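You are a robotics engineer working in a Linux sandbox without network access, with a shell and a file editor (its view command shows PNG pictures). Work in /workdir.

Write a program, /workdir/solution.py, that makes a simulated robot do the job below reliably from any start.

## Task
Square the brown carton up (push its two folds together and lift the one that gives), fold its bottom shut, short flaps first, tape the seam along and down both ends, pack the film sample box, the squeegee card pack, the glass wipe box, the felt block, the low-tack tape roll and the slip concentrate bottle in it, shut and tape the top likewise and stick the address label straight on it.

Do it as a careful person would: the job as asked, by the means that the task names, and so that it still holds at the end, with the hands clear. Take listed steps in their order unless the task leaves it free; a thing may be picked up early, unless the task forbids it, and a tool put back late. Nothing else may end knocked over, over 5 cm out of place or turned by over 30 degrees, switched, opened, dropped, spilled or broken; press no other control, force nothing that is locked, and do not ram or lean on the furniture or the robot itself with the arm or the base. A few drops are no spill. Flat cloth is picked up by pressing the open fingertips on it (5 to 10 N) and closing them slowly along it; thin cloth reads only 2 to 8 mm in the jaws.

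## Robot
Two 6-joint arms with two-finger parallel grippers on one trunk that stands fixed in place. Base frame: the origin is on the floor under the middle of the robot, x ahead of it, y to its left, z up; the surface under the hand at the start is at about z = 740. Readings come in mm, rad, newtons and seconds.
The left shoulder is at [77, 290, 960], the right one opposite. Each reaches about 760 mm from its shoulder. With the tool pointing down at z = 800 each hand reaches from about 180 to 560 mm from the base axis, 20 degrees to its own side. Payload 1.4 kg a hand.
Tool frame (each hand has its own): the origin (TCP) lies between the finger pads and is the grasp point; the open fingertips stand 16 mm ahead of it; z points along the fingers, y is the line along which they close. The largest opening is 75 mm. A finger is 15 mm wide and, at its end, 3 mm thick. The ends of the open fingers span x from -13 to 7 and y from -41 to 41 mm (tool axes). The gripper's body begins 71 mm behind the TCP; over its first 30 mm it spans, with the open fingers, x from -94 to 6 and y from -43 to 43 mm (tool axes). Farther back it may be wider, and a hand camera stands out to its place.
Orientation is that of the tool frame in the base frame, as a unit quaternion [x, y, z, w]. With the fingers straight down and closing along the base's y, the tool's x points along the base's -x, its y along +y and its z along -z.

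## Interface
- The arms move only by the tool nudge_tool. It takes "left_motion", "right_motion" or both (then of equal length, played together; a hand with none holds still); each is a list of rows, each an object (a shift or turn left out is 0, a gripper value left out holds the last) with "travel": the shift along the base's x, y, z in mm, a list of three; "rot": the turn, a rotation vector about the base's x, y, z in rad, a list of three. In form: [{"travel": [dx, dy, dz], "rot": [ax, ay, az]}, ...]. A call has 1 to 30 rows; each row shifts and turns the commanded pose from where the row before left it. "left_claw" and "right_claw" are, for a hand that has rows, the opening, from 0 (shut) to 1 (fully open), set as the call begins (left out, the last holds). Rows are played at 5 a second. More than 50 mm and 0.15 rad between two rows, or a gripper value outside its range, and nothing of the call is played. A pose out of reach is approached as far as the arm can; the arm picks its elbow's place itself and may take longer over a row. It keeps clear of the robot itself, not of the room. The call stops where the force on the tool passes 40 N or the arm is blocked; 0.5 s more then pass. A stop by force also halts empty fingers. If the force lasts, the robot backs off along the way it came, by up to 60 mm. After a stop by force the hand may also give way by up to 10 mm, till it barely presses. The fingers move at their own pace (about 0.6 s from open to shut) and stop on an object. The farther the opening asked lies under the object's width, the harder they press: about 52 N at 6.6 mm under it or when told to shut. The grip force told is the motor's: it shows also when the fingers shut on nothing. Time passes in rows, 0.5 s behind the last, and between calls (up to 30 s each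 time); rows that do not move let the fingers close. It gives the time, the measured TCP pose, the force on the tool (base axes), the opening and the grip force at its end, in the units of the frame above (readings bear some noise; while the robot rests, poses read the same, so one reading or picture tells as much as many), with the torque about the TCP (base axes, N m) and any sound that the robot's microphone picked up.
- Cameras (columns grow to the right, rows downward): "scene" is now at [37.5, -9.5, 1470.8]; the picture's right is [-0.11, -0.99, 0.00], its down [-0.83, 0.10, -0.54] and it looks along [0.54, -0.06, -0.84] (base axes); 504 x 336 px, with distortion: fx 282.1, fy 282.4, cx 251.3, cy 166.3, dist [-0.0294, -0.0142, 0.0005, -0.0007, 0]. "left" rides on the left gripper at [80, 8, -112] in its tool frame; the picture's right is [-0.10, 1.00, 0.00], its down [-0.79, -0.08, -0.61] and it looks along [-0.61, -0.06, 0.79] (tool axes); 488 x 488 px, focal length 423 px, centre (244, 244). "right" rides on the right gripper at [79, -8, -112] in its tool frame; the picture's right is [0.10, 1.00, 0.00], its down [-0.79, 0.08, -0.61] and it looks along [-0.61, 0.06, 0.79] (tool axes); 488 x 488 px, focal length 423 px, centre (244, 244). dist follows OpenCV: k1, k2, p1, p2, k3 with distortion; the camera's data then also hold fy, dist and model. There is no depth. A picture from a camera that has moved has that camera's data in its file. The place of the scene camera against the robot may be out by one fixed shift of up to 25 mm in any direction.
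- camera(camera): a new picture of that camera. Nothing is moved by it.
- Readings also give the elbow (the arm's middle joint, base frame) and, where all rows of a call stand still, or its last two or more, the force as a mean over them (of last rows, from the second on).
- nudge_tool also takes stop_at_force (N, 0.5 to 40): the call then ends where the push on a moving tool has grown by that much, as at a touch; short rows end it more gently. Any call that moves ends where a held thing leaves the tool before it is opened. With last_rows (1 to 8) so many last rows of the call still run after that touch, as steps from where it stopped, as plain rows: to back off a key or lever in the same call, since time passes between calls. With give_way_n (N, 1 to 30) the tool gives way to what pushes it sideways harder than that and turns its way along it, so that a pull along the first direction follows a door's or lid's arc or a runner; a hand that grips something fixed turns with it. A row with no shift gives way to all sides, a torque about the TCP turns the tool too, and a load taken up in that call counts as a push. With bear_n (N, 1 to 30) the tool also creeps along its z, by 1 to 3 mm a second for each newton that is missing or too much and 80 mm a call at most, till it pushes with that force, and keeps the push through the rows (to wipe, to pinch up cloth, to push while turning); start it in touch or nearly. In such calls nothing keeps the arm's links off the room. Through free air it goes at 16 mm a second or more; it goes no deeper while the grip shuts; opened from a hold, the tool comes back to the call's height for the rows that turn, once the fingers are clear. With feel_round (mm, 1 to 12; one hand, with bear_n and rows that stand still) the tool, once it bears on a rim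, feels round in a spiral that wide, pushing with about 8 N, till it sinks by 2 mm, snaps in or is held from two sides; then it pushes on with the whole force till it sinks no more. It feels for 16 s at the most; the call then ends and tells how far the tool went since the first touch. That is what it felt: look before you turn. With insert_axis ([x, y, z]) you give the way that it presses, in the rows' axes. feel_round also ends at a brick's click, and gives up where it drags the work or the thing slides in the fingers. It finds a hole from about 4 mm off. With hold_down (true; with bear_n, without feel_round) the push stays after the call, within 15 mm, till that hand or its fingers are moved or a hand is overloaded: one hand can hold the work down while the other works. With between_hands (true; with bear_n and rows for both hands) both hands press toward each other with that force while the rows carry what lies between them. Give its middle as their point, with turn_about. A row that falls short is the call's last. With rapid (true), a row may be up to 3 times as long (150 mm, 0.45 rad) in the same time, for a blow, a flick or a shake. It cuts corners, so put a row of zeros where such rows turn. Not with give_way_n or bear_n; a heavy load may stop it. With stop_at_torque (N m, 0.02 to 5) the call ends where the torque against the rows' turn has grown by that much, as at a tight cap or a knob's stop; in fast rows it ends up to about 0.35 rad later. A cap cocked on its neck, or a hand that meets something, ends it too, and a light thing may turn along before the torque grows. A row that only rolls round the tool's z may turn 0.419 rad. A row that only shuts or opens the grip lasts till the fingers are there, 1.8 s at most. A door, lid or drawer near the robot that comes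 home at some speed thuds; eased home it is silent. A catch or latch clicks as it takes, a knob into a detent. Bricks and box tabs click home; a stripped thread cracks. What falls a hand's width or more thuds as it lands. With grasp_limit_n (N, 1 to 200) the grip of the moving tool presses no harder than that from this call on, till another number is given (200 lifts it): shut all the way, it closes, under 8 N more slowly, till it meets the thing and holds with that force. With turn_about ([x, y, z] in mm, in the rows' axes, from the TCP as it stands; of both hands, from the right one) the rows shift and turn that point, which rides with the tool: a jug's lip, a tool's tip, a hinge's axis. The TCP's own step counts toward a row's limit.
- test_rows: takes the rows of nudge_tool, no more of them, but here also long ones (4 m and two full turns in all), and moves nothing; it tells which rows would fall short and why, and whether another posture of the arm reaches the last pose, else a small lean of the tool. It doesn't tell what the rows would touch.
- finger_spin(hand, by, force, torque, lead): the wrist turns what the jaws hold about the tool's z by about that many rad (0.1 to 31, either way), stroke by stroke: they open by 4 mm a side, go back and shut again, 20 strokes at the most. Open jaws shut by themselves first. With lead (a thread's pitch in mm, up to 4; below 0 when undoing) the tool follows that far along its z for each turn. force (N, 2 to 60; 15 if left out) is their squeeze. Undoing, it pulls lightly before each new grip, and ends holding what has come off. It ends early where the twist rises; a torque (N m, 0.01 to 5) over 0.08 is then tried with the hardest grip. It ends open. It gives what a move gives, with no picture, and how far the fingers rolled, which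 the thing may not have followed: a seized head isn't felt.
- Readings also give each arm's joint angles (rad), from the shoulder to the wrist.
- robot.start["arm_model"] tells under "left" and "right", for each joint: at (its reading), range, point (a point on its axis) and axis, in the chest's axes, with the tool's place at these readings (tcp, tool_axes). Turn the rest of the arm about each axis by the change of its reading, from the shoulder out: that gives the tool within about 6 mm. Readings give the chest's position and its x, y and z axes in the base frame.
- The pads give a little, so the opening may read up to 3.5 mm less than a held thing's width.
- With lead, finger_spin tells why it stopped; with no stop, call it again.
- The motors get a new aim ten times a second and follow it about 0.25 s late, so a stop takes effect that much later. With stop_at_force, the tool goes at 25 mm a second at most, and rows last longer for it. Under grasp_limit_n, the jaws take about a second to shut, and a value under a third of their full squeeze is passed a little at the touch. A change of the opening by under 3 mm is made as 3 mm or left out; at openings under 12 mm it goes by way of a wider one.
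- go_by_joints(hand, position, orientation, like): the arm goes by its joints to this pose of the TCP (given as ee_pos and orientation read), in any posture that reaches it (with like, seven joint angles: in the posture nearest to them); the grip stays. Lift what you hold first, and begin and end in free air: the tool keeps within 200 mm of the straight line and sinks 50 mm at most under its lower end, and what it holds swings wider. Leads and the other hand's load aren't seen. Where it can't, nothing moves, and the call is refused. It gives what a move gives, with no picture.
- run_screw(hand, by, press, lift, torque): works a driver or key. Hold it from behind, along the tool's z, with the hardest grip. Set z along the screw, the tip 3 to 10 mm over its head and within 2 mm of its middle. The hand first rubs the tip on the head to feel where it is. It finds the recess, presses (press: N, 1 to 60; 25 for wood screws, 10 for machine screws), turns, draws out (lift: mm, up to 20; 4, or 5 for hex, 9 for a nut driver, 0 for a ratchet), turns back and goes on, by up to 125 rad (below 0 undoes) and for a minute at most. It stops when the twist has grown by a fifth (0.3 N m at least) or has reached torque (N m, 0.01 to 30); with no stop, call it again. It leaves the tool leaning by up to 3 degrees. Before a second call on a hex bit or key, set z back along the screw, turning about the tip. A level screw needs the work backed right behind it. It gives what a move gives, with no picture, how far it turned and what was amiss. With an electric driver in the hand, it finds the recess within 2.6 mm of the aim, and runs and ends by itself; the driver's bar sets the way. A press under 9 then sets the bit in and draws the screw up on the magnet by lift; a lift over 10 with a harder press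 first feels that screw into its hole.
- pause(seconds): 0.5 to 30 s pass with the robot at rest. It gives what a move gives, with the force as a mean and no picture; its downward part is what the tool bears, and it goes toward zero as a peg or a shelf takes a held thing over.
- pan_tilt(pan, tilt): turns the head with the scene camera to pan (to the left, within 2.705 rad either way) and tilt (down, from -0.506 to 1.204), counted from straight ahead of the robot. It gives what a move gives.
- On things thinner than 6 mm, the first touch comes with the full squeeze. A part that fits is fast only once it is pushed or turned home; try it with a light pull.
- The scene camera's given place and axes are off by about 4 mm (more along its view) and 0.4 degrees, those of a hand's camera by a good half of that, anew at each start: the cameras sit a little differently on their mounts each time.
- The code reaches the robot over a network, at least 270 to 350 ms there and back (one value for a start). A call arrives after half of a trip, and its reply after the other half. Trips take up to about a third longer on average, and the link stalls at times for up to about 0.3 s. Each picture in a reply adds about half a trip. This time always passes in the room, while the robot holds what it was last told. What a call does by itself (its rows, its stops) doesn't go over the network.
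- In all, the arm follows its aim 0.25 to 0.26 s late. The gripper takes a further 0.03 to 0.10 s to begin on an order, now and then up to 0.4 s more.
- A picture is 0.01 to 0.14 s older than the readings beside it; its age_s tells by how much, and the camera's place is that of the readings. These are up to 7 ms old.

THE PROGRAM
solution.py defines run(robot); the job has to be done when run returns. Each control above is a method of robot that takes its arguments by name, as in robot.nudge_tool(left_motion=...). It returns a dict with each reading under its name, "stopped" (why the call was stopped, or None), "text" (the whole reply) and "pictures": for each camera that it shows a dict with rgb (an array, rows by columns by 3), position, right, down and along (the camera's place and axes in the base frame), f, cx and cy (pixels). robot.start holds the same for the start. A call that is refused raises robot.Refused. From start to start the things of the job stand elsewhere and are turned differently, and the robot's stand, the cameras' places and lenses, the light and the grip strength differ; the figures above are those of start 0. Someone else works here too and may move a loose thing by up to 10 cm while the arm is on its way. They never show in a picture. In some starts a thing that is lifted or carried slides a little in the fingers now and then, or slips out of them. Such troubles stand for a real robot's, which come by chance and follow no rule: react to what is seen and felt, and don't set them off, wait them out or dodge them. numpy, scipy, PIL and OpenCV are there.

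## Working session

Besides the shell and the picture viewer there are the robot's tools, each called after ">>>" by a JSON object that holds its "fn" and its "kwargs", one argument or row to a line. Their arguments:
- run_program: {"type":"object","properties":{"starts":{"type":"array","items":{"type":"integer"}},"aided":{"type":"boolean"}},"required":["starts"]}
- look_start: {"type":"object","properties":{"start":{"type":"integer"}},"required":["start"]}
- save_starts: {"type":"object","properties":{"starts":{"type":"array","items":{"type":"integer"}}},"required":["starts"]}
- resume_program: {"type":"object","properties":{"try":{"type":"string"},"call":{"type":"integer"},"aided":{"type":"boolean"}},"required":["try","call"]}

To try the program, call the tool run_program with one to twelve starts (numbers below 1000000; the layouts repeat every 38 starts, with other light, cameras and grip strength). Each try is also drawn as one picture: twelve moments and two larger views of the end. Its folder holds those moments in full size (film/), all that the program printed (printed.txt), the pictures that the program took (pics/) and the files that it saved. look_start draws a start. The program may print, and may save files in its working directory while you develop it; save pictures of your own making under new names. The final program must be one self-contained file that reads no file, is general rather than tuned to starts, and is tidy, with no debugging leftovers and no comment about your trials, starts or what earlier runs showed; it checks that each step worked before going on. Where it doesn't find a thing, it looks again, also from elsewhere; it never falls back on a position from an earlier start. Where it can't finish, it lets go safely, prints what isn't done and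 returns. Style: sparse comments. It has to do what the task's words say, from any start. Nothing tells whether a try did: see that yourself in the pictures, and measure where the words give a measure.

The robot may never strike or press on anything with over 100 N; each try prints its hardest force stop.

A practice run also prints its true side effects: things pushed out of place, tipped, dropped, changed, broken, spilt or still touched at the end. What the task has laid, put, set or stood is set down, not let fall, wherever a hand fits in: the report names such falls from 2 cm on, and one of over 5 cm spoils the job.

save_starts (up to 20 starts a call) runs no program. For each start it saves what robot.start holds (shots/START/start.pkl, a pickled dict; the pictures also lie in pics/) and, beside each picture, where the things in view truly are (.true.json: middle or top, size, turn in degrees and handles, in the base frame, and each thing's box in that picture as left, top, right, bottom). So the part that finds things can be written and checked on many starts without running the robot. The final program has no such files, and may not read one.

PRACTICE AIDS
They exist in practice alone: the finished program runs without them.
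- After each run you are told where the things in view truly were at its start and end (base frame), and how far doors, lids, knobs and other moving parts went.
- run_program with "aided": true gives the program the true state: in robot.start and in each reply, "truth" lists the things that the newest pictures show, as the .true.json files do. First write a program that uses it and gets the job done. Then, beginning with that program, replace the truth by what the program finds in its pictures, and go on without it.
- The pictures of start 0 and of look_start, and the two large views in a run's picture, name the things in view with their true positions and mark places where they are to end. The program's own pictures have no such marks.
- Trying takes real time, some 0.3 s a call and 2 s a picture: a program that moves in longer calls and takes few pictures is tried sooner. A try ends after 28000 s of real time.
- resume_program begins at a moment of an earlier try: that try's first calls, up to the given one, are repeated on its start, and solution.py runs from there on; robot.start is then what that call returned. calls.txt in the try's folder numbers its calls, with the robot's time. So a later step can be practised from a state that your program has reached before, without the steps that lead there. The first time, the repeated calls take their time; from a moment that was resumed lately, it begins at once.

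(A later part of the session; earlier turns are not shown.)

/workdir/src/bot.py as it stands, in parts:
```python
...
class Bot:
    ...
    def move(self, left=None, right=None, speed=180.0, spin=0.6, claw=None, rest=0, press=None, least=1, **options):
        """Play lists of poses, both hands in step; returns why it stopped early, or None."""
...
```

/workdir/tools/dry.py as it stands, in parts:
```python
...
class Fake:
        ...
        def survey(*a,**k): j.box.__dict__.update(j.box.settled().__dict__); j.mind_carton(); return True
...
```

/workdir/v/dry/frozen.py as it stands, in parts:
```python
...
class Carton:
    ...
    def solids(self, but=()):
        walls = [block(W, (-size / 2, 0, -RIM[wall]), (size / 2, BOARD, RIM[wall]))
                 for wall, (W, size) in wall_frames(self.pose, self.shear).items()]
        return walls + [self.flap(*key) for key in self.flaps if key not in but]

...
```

```bash
cd /workdir && sed -n 1,247p src/pack.py; W=150 tools/lg 75_50 'CK low-tack' 'CK squeegee' | grep -v poster | head -50
```

```text
# ---------------------------------------------------------------- packing

class Good:
    """A thing to pack. Its pose is the middle of its underside, x along its long side; its colour begins at the height grey."""

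    def __init__(self, name, size, hue, printed, slot, grip, grey=0.0):
        self.name, self.size, self.hue, self.printed = name, vec(*size), hue, printed
        self.slot, self.grip, self.grey = vec(*slot), grip, grey
        self.is_round = size[0] == size[1]
        self.wide = min(size[1] + 22, 75)
        self.pose = None

    def grips(self):
        length, _, height = self.size
        low = itertools.product((0, -10, -20, 20, 32, 42, 48), [0] if length < 80 else [0, -0.25 * length], [max(7, height / 3)])
        return [self.grip, *low] + [(56, 0, 42)] * int(height > 60)

    def solid(self, P=None):
        half = self.size / 2
        return block(self.pose if P is None else P, (-half[0], -half[1], 0), (half[0], half[1], self.size[2]))

    def shape(self, P):
        radius, height = self.size[0] / 2, self.size[2]
        if not self.is_round:
            return [cuboid(*block(P, (-radius, -self.size[1] / 2, self.grey), (radius, self.size[1] / 2, height)))]
        return [drum(P, radius, 0, height)] if height < 2 * radius else [drum(P, radius, 0, 50), drum(P, 10.5, 50, height)]


def all_goods():
    """In packing order. The slot is on the carton's floor; the grip is lean, place along and height of the fingertips."""
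    return [Good('glass wipe box', (70, 48, 28), (180, 16, 0.25), True, (70, 23, 0), (35, -8, 8)),
            Good('low-tack tape roll', (52, 52, 19), (50, 7, 0.35), False, (72, -31, 0), (35, -5, 7)),
            Good('squeegee card pack', (88, 54, 18), (22, 6, 0.4), True, (-18, 20, 0), (8, 30, 6)),
            Good('film sample box', (140, 36, 36), (219, 12, 0.33), True, (-30, -29, 0), (0, 34, 21)),
            Good('felt block', (70, 36, 24), (33, 5, 0.25), False, (-2, -28, 36), (0, 4, 8), grey=16),
            Good('slip concentrate bottle', (34, 34, 71), (95, 20, 0.25), True, (0, 19, 18), (0, 0, 24))]


def grip_on(lean, along, height):
    return pointed((along, 0, height), leaning(0, rad(lean), math.pi))


def hover(T):
    return shifted(T, 8 * EZ - 62 * T[:3, 2])


class Packing:
    def place_good(self, good, P):
        good.pose = P
        self.bot.solids[good.name] = [good.solid()]

    def find_good(self, good, h):
        """Look at a good from close by; True if it lies about where it was thought to."""
        before = place_of(good.pose)
        x = self.confirm(h, good.name, lambda x: good.shape(level(*x)), lambda view: good_colours(view, good, good.pose[:3, 3]),
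                         before, (8, 8, 1e-3 if good.is_round else 0.1))
        if x is not None:
            self.place_good(good, level(*x))
        return x is not None and norm((x - before) * (1, 1, 60)) < 15

    def waiting(self):
        return [good for good in self.goods if good.name not in self.done]

    def besides(self, *names):
        return [solid for name, group in self.bot.solids.items() if name not in names for solid in group]

    def best_grip(self, good, kinds=None, G=None):
        """How best to take a good that lies at G with the left hand: a score, its frame for that grip, and the grip."""
        G, best = good.pose if G is None else G, (-100, None, None)
        outward = heading_of(G[:3, 3] - foot('left')) - heading_of(G[:3, 0])
        turns = outward + np.radians([0, 25, -25, 50, -50, 80, -80]) if good.is_round else (0, math.pi)
        for turn, kind in itertools.product(turns, kinds or good.grips()):
            P = G @ pose(R=rot(EZ, turn))
            T, cost = P @ grip_on(*kind), 0.1 * abs(kind[0]) + 0.05 * abs(kind[1]) + abs(wrap(turn - outward))
            if 14 - cost > best[0] and solve_arm('left', T)[1] > -0.03:
                score = self.bot.merit('left', [T, hover(T), shifted(T, 40 * EZ)], 14, skip=['arm', 'table', good.name], opening=good.wide)
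                best = max(best, (score - cost, P, kind), key=rating)
        return best

    def take(self, good, P, kind):
        """Grasp and lift a good; False if it has been moved meanwhile or is not in the fingers."""
        b, grip = self.bot, grip_on(*kind)
        self.alone('left', hover(P @ grip), claw={'left': good.wide})
        b.settle('left', within=2)
        before = good.pose
        if not self.find_good(good, 'left'):
            return False
        T = good.pose @ inv(before) @ P @ grip
        b.move(left=shifted(T, (good.size[2] + 8 - kind[2]) * EZ), speed=80)
        b.settle('left', within=2, tries=2)
        stop = b.move(left=T, speed=50)
        if not stop and norm(b.error('left')) < 9:
            b.settle('left', within=2.5, tries=1)
            b.move(claw={'left': 0}, rest=4, grasp_limit_n=25)
        self.note('gripped w%.1f' % b.width('left')) #DEV
        if abs(b.width('left') - good.size[1] + 1.5) > 5:
            b.move(claw={'left': good.wide}, rest=2)
            b.move(left=[shifted(T, (good.size[2] + 8 - kind[2]) * EZ), hover(T)], speed=90)
            return False
        del b.solids[good.name]
        b.arm['left'].grasp(0.6, np.zeros(3), beads([good.solid(inv(grip))], 18), good.wide)
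        b.move(left=shifted(T, 40 * EZ), speed=90)
        return True

    def let_go(self, good, P):
        self.bot.arm['left'].release()
        self.bot.move(claw={'left': good.size[1] + 8}, rest=2)
        self.place_good(good, P)

    def access(self, good):
        """Balls that fill the room which the hand needs at a good."""
        with self.supposing(self.box, [other.name for other in self.goods]):
            _, P, kind = self.best_grip(good)
        hand = hand_balls('left', good.wide)
        return np.zeros((0, 4)) if P is None else np.c_[apply(P @ grip_on(*kind), hand[:, :3]), hand[:, 3]]

    def free_spots(self, good):
        """Places on the table for a good, out of the carton's way and if possible out of the way to the other goods."""
        others = self.besides(good.name)
        needed = np.concatenate([self.zone] + [self.access(other) for other in self.waiting() if other is not good])
        for reach, bearing, turn in itertools.product(range(270, 640, 30), range(-27, 75, 6), (0, 30, -30)):
            P = pose(foot('left') + reach * rot(EZ, rad(bearing)) @ EX, rot(EZ, rad(bearing + turn)))
            solid = good.solid(P)
            points = beads([solid], 18)[:, :3]
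            room = min(distances(points, others).min() - 28, self.on_table(points), 20)
            if room > 0 and self.off_work([solid]) > 6:
                hindrance = np.clip(8 - (distances(needed[:, :3], [solid]) - needed[:, 3]).min(), 0, 25)
                yield room - 0.6 * hindrance - 0.05 * abs(turn), P

    def lane(self, good, aside):
        """Places on the table along which a good can slide to where the left hand can take it, or else just aside."""
        start, origin = good.pose[:3, 3], np.array((20, 12))
        grid = start + 20.0 * np.stack(np.meshgrid(np.arange(-20, 12), np.arange(-12, 32), [0], indexing='ij'), -1)[:, :, 0]
        body = grid[:, :, None] + beads([good.solid()], 20)[:, :3] - start
        room = distances(body, self.besides(good.name)).min(-1) - 10
        fixed = distances(body, self.besides(*[other.name for other in self.goods])).min(-1) - 10
        reach = [np.linalg.norm(grid - foot(h), axis=-1) for h in SIDES]
        edge = np.minimum(body[..., :2] - self.bounds[0], self.bounds[1] - body[..., :2]).min((-1, -2))
        toll = 1 + np.clip(25 - room, 0, 40) ** 2 / 60 + 30 * (np.minimum(*reach) > 725)
        toll[(fixed < min(5, fixed[tuple(origin)] - 1)) | (edge < min(15, edge[tuple(origin)] - 1))] = 1e4
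        cost, steps = np.full(toll.shape, 1e4), np.hypot(*np.mgrid[-1:2, -1:2])
        cost[tuple(origin)] = 0
        for _ in range(70):
            cost = np.minimum(cost, ndimage.grey_erosion(cost, structure=-steps, mode='nearest') + toll)
        ends = (reach[0] < 680) & (grid[..., 1] > self.pack_spot[1] + 110) if aside else reach[0] < 620
        for cell in sorted(np.argwhere(ends & (cost < 1e4) & (cost > 4) & (room > 12)), key=lambda cell: cost[tuple(cell)])[:200]:
            G = shifted(good.pose, grid[tuple(cell)] - start)
            if self.off_work([good.solid(G)]) > 12 if aside else all(self.best_grip(good, G=shifted(G, k * EX))[0] > 3 for k in (15, 0)):
                cost, cells = np.pad(cost, 1, constant_values=1e5), []
                while (cell != origin).any():
                    cells.insert(0, grid[tuple(cell)])
                    cell = cell + np.unravel_index(np.argmin(cost[cell[0]:cell[0] + 3, cell[1]:cell[1] + 3] + steps), (3, 3)) - 1
                return cells
        return []

    def drags(self, good, aside=False):
        """Ways to draw a good along its lane with a fingertip on its top; they lose a point for each place left out."""
        b, lane = self.bot, self.lane(good, aside) if good.size[2] < good.size[0] else []
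        for h, lean, roll, veer in itertools.product(SIDES, (35, 48, 60, 15), (180, 120, -120), (0, 20, -20)) if lane else []:
            onward = unit(lane[min(2, len(lane) - 1)] - good.pose[:3, 3])
            top = (good.size[2] + 3) * EZ - onward * (19 if good.is_round else 0.2 * good.size[1])
            T, *path = (pointed(spot + top, leaning(heading_of(spot - foot(h)) + rad(veer), rad(lean), rad(roll))) for spot in [good.pose[:3, 3], *lane])
            if b.merit(h, [T, shifted(T, 35 * EZ)], skip=['arm', good.name], opening=0) > 2:
                path = list(itertools.takewhile(lambda U: b.merit(h, [U], skip=['arm', good.name], opening=0) > 0, path))
                if path:
                    yield len(path) - len(lane) - 3 * (h == 'right') - 0.01 * (abs(lean - 35) + abs(veer)), h, lean, roll, T, path

    def drag(self, good, aside=False):
        b = self.bot
        h, _, _, T, path = self.choose(self.drags(good, aside), 'reach the ' + good.name, -40)
        self.alone(h, shifted(T, 35 * EZ), claw={h: 0})
        before = good.pose[:3, 3]
        if not self.find_good(good, h):
            return
        off = good.pose[:3, 3] - before
        b.move(**{h: shifted(T, off + 12 * EZ)}, speed=60)
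        b.settle(h)
        b.move(**{h: shifted(T, off)}, speed=30)
        b.move(press={h: -4.5 * EZ}, least=3)
        for k in range(0, len(path), 3):
            stop = b.move(**{h: [shifted(U, off * 0.7 ** (k + i)) for i, U in enumerate(path[k:k + 3])]}, speed=50)
            self.note('dragged') #DEV
            if stop or b.error(h)[2] < -12 or norm(b.error(h)) > 25:
                break
        self.place_good(good, shifted(good.pose, (b.at(h)[:3, 3] - T[:3, 3] - off) * (1, 1, 0)))
        b.move(press={h: np.zeros(3)}, least=2)
        b.move(**{h: shifted(b.aim(h), 35 * EZ)}, speed=80)
        self.find_good(good, h)

    def obstacle(self, good):
        """Another good that can be taken and without which this one could be."""
        for other in self.waiting():
            with self.supposing(self.box, [other.name]):
                if self.best_grip(good)[0] > 0 and self.best_grip(other)[0] > -6:
                    return other
        return None

    def shift_good(self, good, ready):
        """One step towards having a good on a free spot; ready is how much it counts that it lies well for packing."""
        b = self.bot
        score, P, kind = self.best_grip(good)
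        if score < -6:
            other = self.obstacle(good)
            return self.shift_good(other, 15) if other else self.drag(good)
        grip = grip_on(*kind)

        def rated(bound, Q):
            room = b.merit('left', [Q @ grip, hover(Q @ grip)], skip=['arm', 'table', good.name], opening=good.wide)
            return -100 if room < 2 else bound + 0.5 * min(room - 15, 0) - ready * (self.best_grip(good, [good.grip], Q)[0] < 2)
        spots = [(room - ready * (solve_arm('left', Q @ grip_on(*good.grip))[1] < 0.05) + 5e-4 * good.grip[0] * norm(Q[:3, 3] - foot('left')), Q)
                 for room, Q in self.free_spots(good) if solve_arm('left', Q @ grip)[1] > 0.05]
        Q, = self.choose([lazy_best(spots, rated)], 'put the %s down' % good.name, -50)
        if self.take(good, P, kind):
            b.travel(left=shifted(Q @ grip, 40 * EZ))
            b.move(left=shifted(Q @ grip, 12 * EZ), speed=80)
            b.settle('left', within=2, tries=1)
            b.move(left=Q @ grip, speed=30)
            self.let_go(good, Q)
            b.move(left=hover(Q @ grip), speed=100)

    def floor(self):
        """Frame on the carton's floor, x along it and away from the left shoulder."""
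        B = self.box.pose
        x = B[:3, 0] * np.sign(B[:3, 0] @ (B[:3, 3] - foot('left')))
        return pose(apply(B, (0, 0, -RIM['left'])), np.column_stack([x, np.cross(EZ, x), EZ]))

    def way_in(self, good, K):
        """Tool poses from above the flaps down to the good's slot, each with the most room."""
        b = self.bot
        lean, along, height = good.grip
        spot = good.slot + (along, 0, height)
        cant = rot(EX, math.asin(np.sign(spot[1]) * max(0, abs(spot[1]) + good.size[1] / 2 - 42) / 80))
        path = [K @ pointed(spot + 3 * EZ, cant @ leaning(0, rad(lean), math.pi))]
        while apply(path[0], b.arm['left'].holds[:, :3])[:, 2].min() < TABLE + 205:
            def options():
                for dx, dy, tilt in itertools.product((0, -4, 4, -9, 9), (0, -0.25 * spot[1] * (len(path) > 2)), (0, -3, 3, 7)):
                    if len(path) > 1 or not tilt:
                        T = K @ pointed(spot + (dx, dy, 22), cant @ leaning(0, rad(lean + tilt), math.pi))
                        score = b.merit('left', [T], 18, skip=['arm', *[g.name for g in self.goods]], opening=good.size[1] + 8)
                        yield score - 0.05 * (abs(dx) + abs(tilt)), vec(dx, dy, 22), tilt, T
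            score, step, tilt, T = max(options(), key=rating)
            spot, lean = spot + step, lean + tilt
            path.insert(0, T)
        return path

CK low-tack tape roll 946s call +438
 choose put the squeegee card pack down [21.9]
 confirm v78 0.93 0.98 [427. 319. 749.]
 gripped w52.6 958s box 366,38,792 yaw-37 sh89 Bb90 Fb90 Lb89 Rb89 Ft-2 | 
 confirm v79 0.97 0.99 [527. 172. 749.]
 gripped w52.8 983s box 366,38,792 yaw-38 sh89 Bb90 Fb90 Lb89 Rb89 Ft-2 | l e-2,0,-5 F-1,0,-1 
 >> [984.6] stopped in row 3 (left hand): the held thing left the tool; the commanded pose is now the measured one
squeegee card pack: a thing slipped out of the left hand
CK trouble 985s call +462
survey v81 993s 0.90 0.91 99 at 379,38,794 y-36 sh89
 stock v81 squee 1.54 [526 170] err [-1. 1.] 2
 stock v81 film 1.80 [284 446] err [-3. -2.] 1
 stock v81 felt 1.80 [313 230] err [-2. -1.] 1
 stock v81 slip 1.56 [430 439] err [0. 3.] 0
 confirm v82 0.97 0.99 [528. 172. 749.]
 gripped w52.6 1010s box 366,38,792 yaw-38 sh89 Bb90 Fb90 Lb89 Rb89 Ft-2 | 
survey v83 1011s 0.93 0.91 101 at 379,37,794 y-36 sh89
 carried v84 w 52.6
survey v85 1016s 0.93 0.92 63 at 379,37,794 y-37 sh89
 INHAND [1018.9] squeegee [31. -3. 7.] -> [28. -3. 7.] w52.6
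 in 1027s box 366,38,792 yaw-38 sh89 Bb90 Fb90 Lb89 Rb89 Ft-2 | 
survey v86 1033s 0.94 0.82 78 at 379,37,794 y-37 sh89
CK squeegee card pack 1033s call +490
```

```bash
cd /workdir && tools/e <<'E'
sub('pack','''        b.move(left=path[-2::-1], speed=80)
        self.survey()''','''        b.move(left=path[-2::-1], speed=80)
        self.survey()
        for packed in self.goods if good is self.goods[-1] else []:
            b.solids.pop(packed.name, None)''')
E
cat tools/dry.py | head -120
```

```text
"""dry.py LAYOUT|CKFILE : run solution.py against a kinematic fake with perfect sight"""
import sys,glob,os
exec(compile(open(os.environ.get('SOL','/workdir/solution.py')).read(),os.environ.get('SOL','/workdir/solution.py'),'exec'))
def layout(s):
    T={}
    for c in ('left','right','scene'): T.update({x['name']:x for x in json.load(open('/workdir/shots/%d/pics/000_%s.true.json'%(s,c)))['things']})
    if 'brown carton' not in T:
        i=T.get('brown carton inside')
        if i: a=rad(i['yaw']); c=vec(*i['top'][:2])+45*vec(-math.sin(a),math.cos(a))
        else:
            i=T['brown carton back wall']; a=heading_of(i['axis'])+math.pi/2; c=vec(*i['centre'][:2])-150*vec(math.cos(a),math.sin(a))
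        T['brown carton']=dict(centre=[*c,742],yaw=deg(wrap(a)))
    c=T['brown carton']['centre']
    T.setdefault('red tape gun',dict(centre=[c[0]+24,c[1]-431,769],yaw=0)); T.setdefault('address label',dict(centre=[c[0]+185,c[1]-320,815],yaw=-90))
    for g in all_goods(): T.setdefault(g.name,dict(centre=[c[0]+60,520,750],yaw=0))
    return T
class Fake:
    fake=True; Refused=RuntimeError
    def __init__(s,arg): s.start=pickle.load(open('/workdir/shots/15/start.pkl','rb')); s.t=0; s.n=0; s.arg=arg; s.claw={}; s.w=0; s.firm=False
    def setup(s,j):
        s.b=b=j.bot; s.j=j; s.held={}; s.was={}
        def survey(*a,**k): j.box.__dict__.update(j.box.settled().__dict__); j.mind_carton(); return True
        def confirm(h,name,shape,colours,x,spread): return np.array(x,float)
        j.look=lambda *a: None; j.held_label=lambda: j.vantage('left',apply(b.aim('right'),hanging()[[8,9,22,23]]),['load']) or setattr(s,'stuck',1) or np.eye(4); j.laid_label=lambda: j.retire() or (j.seam('top')@pose((0,29,0)) if getattr(s,'stuck',0) else None); j.survey=survey; j.confirm=confirm; j.take_stock=lambda: j.retire() or []; j.find_flat=survey; j.tape_shown=lambda end: j.retire() or (1.0,50); j.begin=j.retire
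        if not s.arg.isdigit(): j.restore(s.arg); b.last=s.reply(0); return
        T=layout(int(s.arg)); W=pickle.load(open('/workdir/v/fixed.pkl','rb'))[int(s.arg)]
        c=T['brown carton']; j.box=lying(*place_of(level(*c['centre'][:2],rad(c['yaw']))@pose((75,0,0)))); survey()
        px=(W['poster'][0][0]@pose(-W['poster'][0][1]*(1,0,1)))[0,3] if W['poster'] else 690; py=c['centre'][1]+20
        j.bounds=np.array([(max(185,px-462),-700),(px+270,py+590)]); b.solids['poster']=[block(level(px,py,0)@pose(R=rot(EY,0.52)),(0,-217,0),(124,217,334))]
        c=T['red tape gun']; j.gun_lies(level(*c['centre'][:2],rad(c['yaw']),GUN_LEVEL))
        c=T['address label']; j.label_lies(level(*c['centre'][:2],rad(c['yaw']+90),LABEL_LEVEL))
        for g in j.goods: c=T[g.name]; j.place_good(g,level(*c['centre'][:2],rad(c['yaw'])))
    def reply(s,dt):
        s.t+=dt; s.n+=1; s.b.heard+='rip'; r={**s.start,'time_s':s.t,'stopped':None,'text':''}
        for h,a in s.b.arm.items():
            T=arm_points(h,a.joints(a.aim)[0])[4]; r[h+'_ee_pos']=T[:3,3]; r[h+'_orientation']=Rotation.from_matrix(T[:3,:3]).as_quat(); r[h+'_width']=s.width(h,a)
        return r
    def width(s,h,a):
        w=s.claw.get(h,a.opening); j=s.j; p=a.aim[:3,3]
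        if w>0: s.held.pop(h,None); s.was[h]=round(w); return w
        if h not in s.held:
            near=[(distances(p[None],[g.solid()])[0]+(0 if s.firm else 99),g.size[1]-1.5) for g in j.goods]+[(distances(p[None],gun_solids(j.gun))[0],21.8),(distances(p[None],j.box.solids())[0]-(22 if s.was.get(h)==60 else 3),3.0)]
            d,x=min(near); s.held[h]=x if d<8 else 0
        return s.held[h]
    def nudge_tool(s,**k):
        s.claw.update({h:75*k[h+'_claw'] for h in SIDES if h+'_claw' in k}); s.firm=k.get('grasp_limit_n',25 if s.firm else 200)<200
        return s.reply(0.9+0.2*len(k.get('left_motion') or k['right_motion']))
    def pause(s,seconds): return s.reply(seconds)
    def pan_tilt(s,**k): return s.reply(1)
if __name__=='__main__':
  for a in sys.argv[1:]:
    F=Fake(a); t=time.time(); print('==',a)
    try: F.until=os.environ.get('U'); run(F)
    except Trouble as e: print('TROUBLE',e,'after',F.j.done[-1:])
    print('dry: %d calls, %.0f s sim, %.1f s cpu'%(F.n,F.t,time.time()-t))
```

```bash
cd /workdir && sed -i 's/j.look=lambda \*a: None;/j.look=lambda *a: None; j.see_grip=lambda *a: None;/' tools/dry.py && cat tools/dryall.sh && time P=2 tools/dryall.sh 21 33 19 20 2>&1 | tail -12; grep -h "hold the carton\|spots" v/dry/{19,20,21,33}.txt
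```

```text
#!/bin/bash
# dryall.sh layouts... : dry runs from a frozen copy, two at a time, into v/dry/N.txt
mkdir -p /workdir/v/dry; cp /workdir/solution.py /workdir/v/dry/frozen.py
export OMP_NUM_THREADS=1 OPENBLAS_NUM_THREADS=1 SOL=/workdir/v/dry/frozen.py
printf '%s\n' "$@" | xargs -P ${P:-2} -I{} sh -c 'python3 /workdir/tools/dry.py {} > /workdir/v/dry/{}.txt 2>&1'
   spots [436.   13.1 -80. ] [ 405. -145.  132.] [385.4  45.7 142. ]
   choose hold the carton [8.0, 0, 135, 55, 120]
   choose hold the carton [17.3, 0, 120, 55, 180]
   spots [ 395. -140.  -90.] [425. -85. 138.] [385.4  45.7 142. ]
   choose hold the carton [8.0, 0, 135, 55, 120]
   choose hold the carton [17.3, 0, 120, 55, 180]
   spots [ 430. -170. -110.] [425. -85. 138.] [385.4  45.7 142. ]
   choose hold the carton [8.0, 0, 135, 55, 120]
   choose hold the carton [17.3, 0, 120, 55, 180]
   spots [430. -10. -80.] [425. -65. 151.] [385.4  45.7 142. ]
   choose hold the carton [25.0, 0, 105, 55, 180]
   choose hold the carton [25.0, 0, 105, 55, 180]
real	2m20.503s
user	4m33.209s
sys	0m0.617s
```

>>> {"fn": "run_program", "kwargs": {
  "starts": [54,55,56,57,59,71],
  "aided": true
}}

```text
start 54: the program ran to its end; ended at 1293 s after 782 calls; force stops 1, the hardest at 40 N; side effects: none; picture: runs/077_start54/film.png
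truly, at the start (base frame, mm): brown carton middle [474.0, -123.0, 742.0], turned -81.0 degrees; film sample box middle [720.0, 128.0, 758.0], turned 99.0 degrees; brown carton inside top [430.0, -131.0, 818.0], turned -81.0 degrees; squeegee card pack middle [642.0, 306.0, 749.0], turned 59.0 degrees; glass wipe box middle [584.0, 155.0, 754.0], turned -64.0 degrees; felt block middle [614.0, 61.0, 752.0], turned 5.0 degrees; low-tack tape roll middle [456.0, 206.0, 749.0], turned 44.0 degrees; slip concentrate bottle middle [510.0, 68.0, 775.0], turned 109.0 degrees; brown carton left bottom flap middle [384.0, -103.0, 748.0], turned to 0.0 degrees (shut 90.0, open 0.0); brown carton front bottom flap middle [386.0, -138.0, 742.0], turned to 0.0 degrees (shut 90.0, open 0.0); brown carton back bottom flap middle [410.0, -286.0, 751.0], turned to 0.0 degrees (shut 90.0, open 0.0); brown carton left wall middle [468.0, -89.0, 748.0], turned to 2.0 degrees (shut 90.0, open 0.0); brown carton back wall middle [498.0, -271.0, 751.0], turned to 178.0 degrees (shut 90.0, open 0.0); brown carton left top flap middle [552.0, -75.0, 748.0], turned to 0.0 degrees (shut 90.0, open 0.0); brown carton front top flap middle [561.0, -109.0, 742.0], turned to 0.0 degrees (shut 90.0, open 0.0); brown carton back top flap middle [585.0, -257.0, 751.0], turned to 0.0 degrees (shut 90.0, open 0.0)
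truly, at the end (base frame, mm): brown carton middle [426.0, -147.0, 866.0], turned -45.0 degrees; film sample box middle [720.0, 128.0, 758.0], turned 99.0 degrees; squeegee card pack middle [642.0, 306.0, 749.0], turned 59.0 degrees; glass wipe box middle [441.0, 404.0, 754.0], turned -14.0 degrees; felt block middle [642.0, 146.0, 752.0], turned -43.0 degrees; low-tack tape roll middle [539.0, 377.0, 749.0], turned 67.0 degrees; slip concentrate bottle middle [446.0, 327.0, 775.0], turned 31.0 degrees; address label middle [728.0, -386.0, 815.0], turned -91.0 degrees; red tape gun middle [675.0, -562.0, 769.0], turned 9.0 degrees; label feeder middle [754.0, -387.0, 777.0], turned -91.0 degrees; brown carton front top flap middle [426.0, -147.0, 778.0], turned to 0.8 degrees (shut 90.0, open 0.0); brown carton right bottom flap middle [533.0, -145.0, 910.0], turned to 94.4 degrees (shut 90.0, open 0.0); brown carton front bottom flap middle [447.0, -126.0, 941.0], turned to 51.8 degrees (shut 90.0, open 0.0)
truly, parts that move: brown carton left bottom flap turns from 90 (shut) to 0 (open) degrees: 0 at the start, -1.4 to 99.1 on the way, 87.2 at the end; brown carton front bottom flap turns from 90 (shut) to 0 (open) degrees: 0 at the start, -0.4 to 90.7 on the way, 51.8 at the end; brown carton back bottom flap turns from 90 (shut) to 0 (open) degrees: 0 at the start, -8.3 to 81.1 on the way, 46.6 at the end; brown carton left wall turns from 90 (shut) to 0 (open) degrees: 2 at the start, 2 to 135 on the way, 89.8 at the end; brown carton back wall turns from 90 (shut) to 0 (open) degrees: 178 at the start, 45 to 178 on the way, 90.2 at the end; brown carton left top flap turns from 90 (shut) to 0 (open) degrees: 0 at the start, 0 to 5.6 on the way, 1.1 at the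 end; brown carton front top flap turns from 90 (shut) to 0 (open) degrees: 0 at the start, -1.4 to 9.4 on the way, 0.8 at the end; brown carton back top flap turns from 90 (shut) to 0 (open) degrees: 0 at the start, -4 to 3.9 on the way, 2 at the end
TROUBLE 1027s fold and tape the bottom an arm was stopped on its way: out of reach
TROUBLE 1156s fold and tape the bottom could not take the tape gun
TROUBLE 1170s fold and tape the bottom an arm was stopped on its way: out of reach
TROUBLE 1293s fold and tape the bottom could not take the tape gun
FAILED after ['stand it bottom up'] RuntimeError('too many')

start 55: the program ran to its end; ended at 1655 s after 790 calls; force stops 0; side effects: none; picture: runs/077_start55/film.png
truly, at the start (base frame, mm): brown carton middle [482.0, 128.0, 742.0], turned -68.0 degrees; film sample box middle [692.0, 448.0, 758.0], turned -117.0 degrees; brown carton inside top [440.0, 111.0, 818.0], turned -68.0 degrees; glass wipe box middle [690.0, 182.0, 754.0], turned 139.0 degrees; felt block middle [393.0, 371.0, 752.0], turned 108.0 degrees; low-tack tape roll middle [530.0, 313.0, 749.0], turned -69.0 degrees; slip concentrate bottle middle [521.0, 408.0, 775.0], turned 70.0 degrees; brown carton left bottom flap middle [390.0, 128.0, 748.0], turned to 0.0 degrees (shut 90.0, open 0.0); brown carton front bottom flap middle [399.0, 94.0, 742.0], turned to 0.0 degrees (shut 90.0, open 0.0); brown carton back bottom flap middle [456.0, -45.0, 751.0], turned to 0.0 degrees (shut 90.0, open 0.0); brown carton left wall middle [468.0, 160.0, 748.0], turned to 2.0 degrees (shut 90.0, open 0.0); brown carton right bottom flap middle [473.0, -76.0, 744.0], turned to -0.0 degrees (shut 90.0, open 0.0); brown carton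 left top flap middle [547.0, 193.0, 748.0], turned to 0.0 degrees (shut 90.0, open 0.0); brown carton back wall middle [539.0, -11.0, 751.0], turned to 178.0 degrees (shut 90.0, open 0.0); brown carton front top flap middle [564.0, 162.0, 742.0], turned to 0.0 degrees (shut 90.0, open 0.0); brown carton back top flap middle [621.0, 23.0, 751.0], turned to 0.0 degrees (shut 90.0, open 0.0)
truly, at the end (base frame, mm): brown carton middle [512.0, 58.0, 792.0], turned -30.0 degrees; address label middle [462.0, -39.0, 845.0], turned -121.0 degrees; red tape gun middle [527.0, -358.0, 769.0], turned 12.0 degrees
truly, parts that move: brown carton left bottom flap turns from 90 (shut) to 0 (open) degrees: 0 at the start, -0.8 to 98.3 on the way, 89.7 at the end; brown carton front bottom flap turns from 90 (shut) to 0 (open) degrees: 0 at the start, 0 to 90.8 on the way, 90 at the end; brown carton back bottom flap turns from 90 (shut) to 0 (open) degrees: 0 at the start, -17 to 90.4 on the way, 90 at the end; brown carton left wall turns from 90 (shut) to 0 (open) degrees: 2 at the start, 2 to 135 on the way, 89.4 at the end; brown carton right bottom flap turns from 90 (shut) to 0 (open) degrees: -0 at the start, -0 to 155.8 on the way, 89.7 at the end; brown carton left top flap turns from 90 (shut) to 0 (open) degrees: 0 at the start, -0.9 to 98.4 on the way, 89.9 at the end; brown carton back wall turns from 90 (shut) to 0 (open) degrees: 178 at the start, 45 to 178 on the way, 90.6 at the end; brown carton front top flap turns from 90 (shut) to 0 (open) degrees: 0 at the start, -16.6 to 90.4 on the way, 90.2 at the end
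TROUBLE 544s fold and tape the bottom the tape has not taken
left: []

start 56: the program ran to its end; ended at 1694 s after 813 calls; force stops 0; side effects: none; picture: runs/077_start56/film.png
truly, at the start (base frame, mm): brown carton middle [433.0, 12.0, 742.0], turned -114.0 degrees; film sample box middle [458.0, 237.0, 758.0], turned -14.0 degrees; brown carton inside top [392.0, 30.0, 818.0], turned -114.0 degrees; squeegee card pack middle [604.0, 163.0, 749.0], turned 40.0 degrees; glass wipe box middle [275.0, 177.0, 754.0], turned -76.0 degrees; felt block middle [290.0, 344.0, 752.0], turned 151.0 degrees; low-tack tape roll middle [477.0, 384.0, 749.0], turned -163.0 degrees; slip concentrate bottle middle [584.0, 265.0, 775.0], turned -125.0 degrees; address label middle [563.0, -247.0, 815.0], turned -93.0 degrees; brown carton back bottom flap middle [291.0, -89.0, 751.0], turned to 0.0 degrees (shut 90.0, open 0.0); brown carton front bottom flap middle [352.0, 48.0, 742.0], turned to 0.0 degrees (shut 90.0, open 0.0); brown carton left bottom flap middle [369.0, 78.0, 748.0], turned to 0.0 degrees (shut 90.0, open 0.0); brown carton back wall middle [372.0, -125.0, 751.0], turned to 178.0 degrees (shut 90.0, open 0.0); brown carton left wall middle [447.0, 44.0, 748.0], turned to 2.0 degrees (shut 90.0, open 0.0); brown carton back top flap middle [454.0, -161.0, 751.0], turned to 0.0 degrees (shut 90.0, open 0.0); brown carton front top flap middle [514.0, -24.0, 742.0], turned to 0.0 degrees (shut 90.0, open 0.0)
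truly, at the end (base frame, mm): brown carton middle [475.0, 52.0, 792.0], turned -29.0 degrees; address label middle [424.0, -41.0, 845.0], turned -118.0 degrees; red tape gun middle [454.0, -400.0, 769.0], turned 0.0 degrees
truly, parts that move: brown carton back bottom flap turns from 90 (shut) to 0 (open) degrees: 0 at the start, -15.2 to 90.3 on the way, 90 at the end; brown carton front bottom flap turns from 90 (shut) to 0 (open) degrees: 0 at the start, -0.1 to 90.7 on the way, 90 at the end; brown carton left bottom flap turns from 90 (shut) to 0 (open) degrees: 0 at the start, -1.4 to 95.1 on the way, 89.7 at the end; brown carton back wall turns from 90 (shut) to 0 (open) degrees: 178 at the start, 45 to 178 on the way, 89.8 at the end; brown carton left wall turns from 90 (shut) to 0 (open) degrees: 2 at the start, 2 to 135 on the way, 90.2 at the end; brown carton back top flap turns from 90 (shut) to 0 (open) degrees: 0 at the start, -0.5 to 90.6 on the way, 90 at the end; brown carton front top flap turns from 90 (shut) to 0 (open) degrees: 0 at the start, -13.7 to 90.3 on the way, 90.2 at the end; brown carton left top flap turns from 90 (shut) to 0 (open) degrees: 0 at the start, 0 to 94.2 on the way, 89.9 at the end
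left: []

start 57: the program ran to its end; ended at 1732 s after 851 calls; force stops 0; side effects: none; picture: runs/077_start57/film.png
truly, at the start (base frame, mm): brown carton middle [423.0, 87.0, 742.0], turned -80.0 degrees; film sample box middle [585.0, 459.0, 758.0], turned 104.0 degrees; brown carton inside top [379.0, 80.0, 818.0], turned -80.0 degrees; squeegee card pack middle [579.0, 298.0, 749.0], turned -76.0 degrees; glass wipe box middle [489.0, 331.0, 754.0], turned 7.0 degrees; felt block middle [430.0, 250.0, 752.0], turned -161.0 degrees; low-tack tape roll middle [392.0, 468.0, 749.0], turned 13.0 degrees; slip concentrate bottle middle [383.0, 324.0, 775.0], turned 80.0 degrees; brown carton front bottom flap middle [335.0, 72.0, 742.0], turned to 0.0 degrees (shut 90.0, open 0.0); brown carton back bottom flap middle [361.0, -76.0, 751.0], turned to 0.0 degrees (shut 90.0, open 0.0); brown carton left bottom flap middle [333.0, 107.0, 748.0], turned to 0.0 degrees (shut 90.0, open 0.0); brown carton back wall middle [449.0, -60.0, 751.0], turned to 178.0 degrees (shut 90.0, open 0.0); brown carton left wall middle [416.0, 122.0, 748.0], turned to 2.0 degrees (shut 90.0, open 0.0); brown carton front top flap middle [510.0, 103.0, 742.0], turned to 0.0 degrees (shut 90.0, open 0.0); brown carton left top flap middle [500.0, 137.0, 748.0], turned to 0.0 degrees (shut 90.0, open 0.0); brown carton back top flap middle [536.0, -45.0, 751.0], turned to 0.0 degrees (shut 90.0, open 0.0)
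truly, at the end (base frame, mm): address label middle [409.0, -97.0, 845.0], turned -135.0 degrees; red tape gun middle [450.0, -334.0, 769.0], turned -7.0 degrees; brown carton back wall middle [373.0, -139.0, 792.0], turned to 90.6 degrees (shut 90.0, open 0.0); brown carton back top flap middle [399.0, -110.0, 843.0], turned to 90.2 degrees (shut 90.0, open 0.0)
truly, parts that move: brown carton front bottom flap turns from 90 (shut) to 0 (open) degrees: 0 at the start, 0 to 90.9 on the way, 90 at the end; brown carton back bottom flap turns from 90 (shut) to 0 (open) degrees: 0 at the start, -17 to 90.3 on the way, 90 at the end; brown carton left bottom flap turns from 90 (shut) to 0 (open) degrees: 0 at the start, -1.3 to 109.8 on the way, 89.7 at the end; brown carton back wall turns from 90 (shut) to 0 (open) degrees: 178 at the start, 45 to 178 on the way, 90.6 at the end; brown carton left wall turns from 90 (shut) to 0 (open) degrees: 2 at the start, 2 to 135 on the way, 89.4 at the end; brown carton front top flap turns from 90 (shut) to 0 (open) degrees: 0 at the start, -16.7 to 90.3 on the way, 90.2 at the end; brown carton left top flap turns from 90 (shut) to 0 (open) degrees: 0 at the start, 0 to 95.5 on the way, 89.9 at the end; brown carton back top flap turns from 90 (shut) to 0 (open) degrees: 0 at the start, 0 to 90.4 on the way, 90.2 at the end
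TROUBLE 1396s fold and tape the top the roller has left its track
TROUBLE 1664s address label an arm was stopped on its way: refused: the controller broke the call off; the robot may h
TROUBLE 1679s address label an arm was stopped on its way: refused: the controller broke the call off; the robot may h
left: []

start 59: the program ran to its end; ended at 1774 s after 831 calls; force stops 0; side effects: none; picture: runs/077_start59/film.png
truly, at the start (base frame, mm): film sample box middle [598.0, 140.0, 758.0], turned -120.0 degrees; brown carton inside top [490.0, -111.0, 818.0], turned -168.0 degrees; squeegee card pack middle [452.0, 136.0, 749.0], turned -89.0 degrees; glass wipe box middle [261.0, 34.0, 754.0], turned 126.0 degrees; felt block middle [456.0, 44.0, 752.0], turned -171.0 degrees; low-tack tape roll middle [261.0, 155.0, 749.0], turned 1.0 degrees; slip concentrate bottle middle [419.0, 270.0, 775.0], turned -59.0 degrees; address label middle [580.0, -385.0, 815.0], turned -90.0 degrees; brown carton back wall middle [353.0, -186.0, 751.0], turned to 178.0 degrees (shut 90.0, open 0.0); brown carton back bottom flap middle [334.0, -99.0, 751.0], turned to 0.0 degrees (shut 90.0, open 0.0); brown carton right top flap middle [337.0, -277.0, 744.0], turned to -0.0 degrees (shut 90.0, open 0.0); brown carton back top flap middle [372.0, -273.0, 751.0], turned to 0.0 degrees (shut 90.0, open 0.0); brown carton front bottom flap middle [480.0, -67.0, 742.0], turned to 0.0 degrees (shut 90.0, open 0.0); brown carton left wall middle [533.0, -147.0, 748.0], turned to 2.0 degrees (shut 90.0, open 0.0); brown carton left bottom flap middle [515.0, -64.0, 748.0], turned to 0.0 degrees (shut 90.0, open 0.0); brown carton front top flap middle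 [518.0, -241.0, 742.0], turned to 0.0 degrees (shut 90.0, open 0.0)
truly, at the end (base frame, mm): brown carton middle [460.0, -21.0, 792.0], turned -41.0 degrees; address label middle [392.0, -102.0, 845.0], turned -133.0 degrees; red tape gun middle [426.0, -499.0, 769.0], turned 1.0 degrees; brown carton back wall middle [360.0, -138.0, 792.0], turned to 90.4 degrees (shut 90.0, open 0.0); brown carton back top flap middle [385.0, -110.0, 843.0], turned to 90.1 degrees (shut 90.0, open 0.0)
truly, parts that move: brown carton back wall turns from 90 (shut) to 0 (open) degrees: 178 at the start, 45 to 178 on the way, 90.4 at the end; brown carton back bottom flap turns from 90 (shut) to 0 (open) degrees: 0 at the start, -13.9 to 90.4 on the way, 90 at the end; brown carton right top flap turns from 90 (shut) to 0 (open) degrees: -0 at the start, -0.9 to 147.2 on the way, 89.9 at the end; brown carton back top flap turns from 90 (shut) to 0 (open) degrees: 0 at the start, -0.5 to 90.3 on the way, 90.1 at the end; brown carton front bottom flap turns from 90 (shut) to 0 (open) degrees: 0 at the start, -0.1 to 90.4 on the way, 90 at the end; brown carton left wall turns from 90 (shut) to 0 (open) degrees: 2 at the start, 2 to 135 on the way, 89.6 at the end; brown carton left bottom flap turns from 90 (shut) to 0 (open) degrees: 0 at the start, -0.6 to 111.5 on the way, 89.7 at the end; brown carton front top flap turns from 90 (shut) to 0 (open) degrees: 0 at the start, -16.4 to 90.3 on the way, 90.2 at the end
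TROUBLE 441s fold and tape the bottom found no way to fold a short bottom flap
TROUBLE 974s glass wipe box an arm was stopped on its way: stopped in row 6 (left hand): the arm was blocked; the comm
left: []

start 71: the program ran to its end; ended at 411 s after 198 calls; force stops 0; side effects: none; picture: runs/077_start71/film.png
truly, at the start (base frame, mm): brown carton middle [409.0, 53.0, 742.0], turned -7.0 degrees; film sample box middle [601.0, 224.0, 758.0], turned 12.0 degrees; brown carton inside top [404.0, 8.0, 818.0], turned -7.0 degrees; squeegee card pack middle [501.0, 352.0, 749.0], turned -73.0 degrees; glass wipe box middle [349.0, 261.0, 754.0], turned -102.0 degrees; felt block middle [325.0, 382.0, 752.0], turned 98.0 degrees; low-tack tape roll middle [623.0, 368.0, 749.0], turned -46.0 degrees; slip concentrate bottle middle [418.0, 341.0, 775.0], turned 56.0 degrees; brown carton left bottom flap middle [364.0, -27.0, 748.0], turned to 0.0 degrees (shut 90.0, open 0.0); brown carton left wall middle [374.0, 57.0, 748.0], turned to 2.0 degrees (shut 90.0, open 0.0); brown carton front bottom flap middle [398.0, -35.0, 742.0], turned to 0.0 degrees (shut 90.0, open 0.0); brown carton left top flap middle [384.0, 141.0, 748.0], turned to 0.0 degrees (shut 90.0, open 0.0); brown carton front top flap middle [420.0, 141.0, 742.0], turned to 0.0 degrees (shut 90.0, open 0.0); brown carton back bottom flap middle [547.0, -54.0, 751.0], turned to 0.0 degrees (shut 90.0, open 0.0); brown carton back wall middle [558.0, 35.0, 751.0], turned to 178.0 degrees (shut 90.0, open 0.0); brown carton back top flap middle [568.0, 123.0, 751.0], turned to 0.0 degrees (shut 90.0, open 0.0)
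truly, at the end (base frame, mm): film sample box middle [382.0, 559.0, 758.0], turned 9.0 degrees; brown carton inside top [285.0, 291.0, 832.0], turned -56.0 degrees; squeegee card pack middle [505.0, 356.0, 749.0], turned -68.0 degrees; glass wipe box middle [456.0, 503.0, 754.0], turned -153.0 degrees; felt block middle [286.0, 443.0, 752.0], turned 114.0 degrees; low-tack tape roll middle [623.0, 368.0, 749.0], turned -46.0 degrees; slip concentrate bottle middle [271.0, 507.0, 775.0], turned 93.0 degrees; address label middle [666.0, -295.0, 815.0], turned -88.0 degrees; brown carton right wall middle [420.0, 174.0, 760.0], turned to 21.5 degrees (shut 90.0, open 0.0); brown carton back wall middle [399.0, 204.0, 796.0], turned to 158.5 degrees (shut 90.0, open 0.0); brown carton right bottom flap middle [349.0, 126.0, 761.0], turned to 0.8 degrees (shut 90.0, open 0.0); brown carton right top flap middle [490.0, 222.0, 760.0], turned to 0.2 degrees (shut 90.0, open 0.0); brown carton back bottom flap middle [326.0, 154.0, 797.0], turned to -0.6 degrees (shut 90.0, open 0.0); brown carton back top flap middle [472.0, 254.0, 796.0], turned to 0.0 degrees (shut 90.0, open 0.0); brown carton left wall middle [296.0, 355.0, 792.0], turned to 21.5 degrees (shut 90.0, open 0.0); brown carton left bottom flap middle [226.0, 307.0, 792.0], turned to -0.7 degrees (shut 90.0, open 0.0)
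truly, parts that move: brown carton left bottom flap turns from 90 (shut) to 0 (open) degrees: 0 at the start, -3 to 0 on the way, -0.7 at the end; brown carton left wall turns from 90 (shut) to 0 (open) degrees: 2 at the start, 2 to 91.7 on the way, 21.5 at the end; brown carton front bottom flap turns from 90 (shut) to 0 (open) degrees: 0 at the start, 0 to 6 on the way, 1.1 at the end; brown carton left top flap turns from 90 (shut) to 0 (open) degrees: 0 at the start, 0 to 3.9 on the way, 0.3 at the end; brown carton front top flap turns from 90 (shut) to 0 (open) degrees: 0 at the start, 0 to 0.5 on the way, 0.5 at the end; brown carton back bottom flap turns from 90 (shut) to 0 (open) degrees: 0 at the start, -0.7 to 0.6 on the way, -0.6 at the end; brown carton back wall turns from 90 (shut) to 0 (open) degrees: 178 at the start, 88.3 to 178 on the way, 158.5 at the end; brown carton back top flap turns from 90 (shut) to 0 (open) degrees: 0 at the start, 0 to 0 on the way, 0 at the end
TROUBLE 336s square the carton up the walls do not give
TROUBLE 363s square the carton up the walls do not give
TROUBLE 378s square the carton up no free way for the left and right arm
TROUBLE 411s square the carton up an arm was stopped on its way: the push gave way
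FAILED after ['make room'] RuntimeError('too many')
```

```bash
cd /workdir && cp -r src bak/src_ctx14b && grep -h "spots\|^CK" runs/077_start54/log.txt | sed -E 's/ cpu.*//' | tr '\n' ';' | cut -c1-1500; echo; W=150 tools/lg 77_54 'CK shut bottom (8[0-9][0-9]|9[0-9][0-9])' | grep -v -E "poster|stock|press" | awk '/confirm|gun|>>|fold and|CK/' | head -60
```

```text
CK look round 93s call +53;   spots [ 490. -190.  -90.] [485. -85. 138.] [455.  179.3 163. ];CK plan the work 93s call +53;CK make room 681s call +447;CK square the carton up 797s call +490;CK stand it bottom up 827s call +503;CK shut bottom 834s call +505;CK shut bottom 858s call +516;CK shut bottom 897s call +528;CK shut bottom 926s call +539;CK shut bottom 1010s call +575;CK trouble 1027s call +584;CK shut bottom 1034s call +592;CK trouble 1156s call +678;CK shut bottom 1163s call +686;CK trouble 1170s call +687;CK shut bottom 1177s call +695;CK trouble 1293s call +782;

CK shut bottom 834s call +505
CK shut bottom 858s call +516
 >> [872.0] stopped in row 4 (right hand): the held thing left the tool; the commanded pose is now the measured one
CK shut bottom 897s call +528
CK shut bottom 926s call +539
CK shut bottom 1010s call +575
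 confirm v73 0.36 0.38 [ 687. -552. 769.]
 >> [1027.0] right hand out of reach, approached as far as the arm can: row 12 (row 12: joint 4 at its end (1 is at the shoulder); short by 14.0 mm an
fold and tape the bottom: an arm was stopped on its way: out of reach
CK trouble 1027s call +584
CK shut bottom 1034s call +592
 confirm v80 0.00 0.00 [ 689. -557. 769.]
 seek gun [ 672.7 -561.5]
 confirm v84 0.10 0.20 [ 662. -551. 769.]
 gun gripped w0.0 1069s box 481,-94,866 yaw-45 sh88 Fb51 Rb94 | l e-4,1,2 F-1,0,2 r e-99,49,-8 F0,0,1 
 confirm v85 0.00 0.00 [ 684. -555. 769.]
 seek gun [ 667.9 -559.5]
 confirm v89 0.70 0.91 [ 686. -547. 769.]
 gun gripped w0.0 1099s box 481,-94,866 yaw-45 sh88 Fb51 Rb94 | l e-4,1,3 F-1,0,3 r e-100,49,-4 F-2,1,2 
 confirm v90 0.82 0.98 [ 683. -548. 769.]
 gun gripped w0.0 1113s box 481,-94,866 yaw-45 sh88 Fb51 Rb94 | l e-4,1,3 F-1,0,3 r e-107,51,-9 F1,1,5 
 confirm v91 0.86 0.96 [ 686. -549. 769.]
 gun gripped w0.0 1126s box 481,-94,866 yaw-45 sh88 Fb51 Rb94 | l e-4,1,3 F-1,0,3 r e-106,51,-8 F-1,1,3 
 confirm v92 0.82 0.95 [ 686. -552. 769.]
 gun gripped w0.0 1139s box 481,-94,866 yaw-45 sh88 Fb51 Rb94 | l e-4,1,3 F-1,0,3 r e-103,51,-8 F0,1,1 
 confirm v93 0.84 0.96 [ 687. -548. 769.]
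 gun gripped w0.0 1153s box 481,-94,866 yaw-45 sh88 Fb51 Rb94 | l e-4,1,4 F-1,0,3 r e-111,53,-9 F1,0,8 
fold and tape the bottom: could not take the tape gun
CK trouble 1156s call +678
CK shut bottom 1163s call +686
 >> [1170.2] right hand out of reach, approached as far as the arm can: row 10 (row 10: joint 4 at its end (1 is at the shoulder); short by 4.0 mm and
fold and tape the bottom: an arm was stopped on its way: out of reach
CK trouble 1170s call +687
CK shut bottom 1177s call +695
 confirm v102 0.85 0.96 [ 687. -553. 769.]
 gun gripped w0.0 1193s box 481,-94,866 yaw-45 sh88 Fb51 Rb94 | l e-3,2,4 F-1,0,3 r e-107,53,-8 F1,0,0 
 confirm v103 0.86 0.97 [ 686. -552. 769.]
 gun gripped w0.0 1208s box 481,-94,866 yaw-45 sh88 Fb51 Rb94 | l e-3,2,4 F-1,0,4 r e-106,55,-9 F3,-1,6 
 confirm v104 0.64 0.93 [ 686. -552. 769.]
 gun gripped w0.0 1221s box 481,-94,866 yaw-45 sh88 Fb51 Rb94 | l e-3,2,5 F-1,0,4 r e-112,55,-9 F3,-1,7 
 confirm v105 0.81 0.96 [ 686. -555. 769.]
 gun gripped w0.0 1235s box 481,-94,866 yaw-45 sh88 Rb94 | l e-3,2,5 F-1,0,4 r e-109,54,-9 F3,-1,5 
 confirm v106 0.86 0.97 [ 685. -552. 769.]
 gun gripped w0.0 1249s box 481,-94,866 yaw-45 sh88 Fb51 Rb94 | l e-3,3,6 F-1,0,5 r e-109,53,-9 F2,0,8 
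 confirm v107 0.80 0.97 [ 684. -551. 769.]
 >> [1260.0] stopped in row 2 (right hand): the force on the tool passed its limit at 40 N (the readings are from after the stop); the commanded pose 
 gun gripped w0.0 1262s box 481,-94,866 yaw-45 sh88 Rb94 | l e-3,3,6 F-1,0,5 r e3,0,5 F-1,1,3 
 confirm v108 0.74 0.94 [ 687. -551. 769.]
 gun gripped w0.0 1276s box 481,-94,866 yaw-45 sh88 Rb94 | l e-3,3,6 F-1,0,5 r e-106,51,-8 F0,1,1 
 confirm v109 0.83 0.97 [ 686. -551. 769.]
 gun gripped w0.0 1289s box 481,-94,866 yaw-45 sh88 Fb51 Rb94 | l e-3,3,6 F-1,0,5 r e-109,52,-8 F-1,1,4 
 >> [1292.9] right hand out of reach, approached as far as the arm can: row 1 (row 1: the arm can't take that pose from this posture; short by 13.0 mm
fold and tape the bottom: could not take the tape gun
CK trouble 1293s call +782
```

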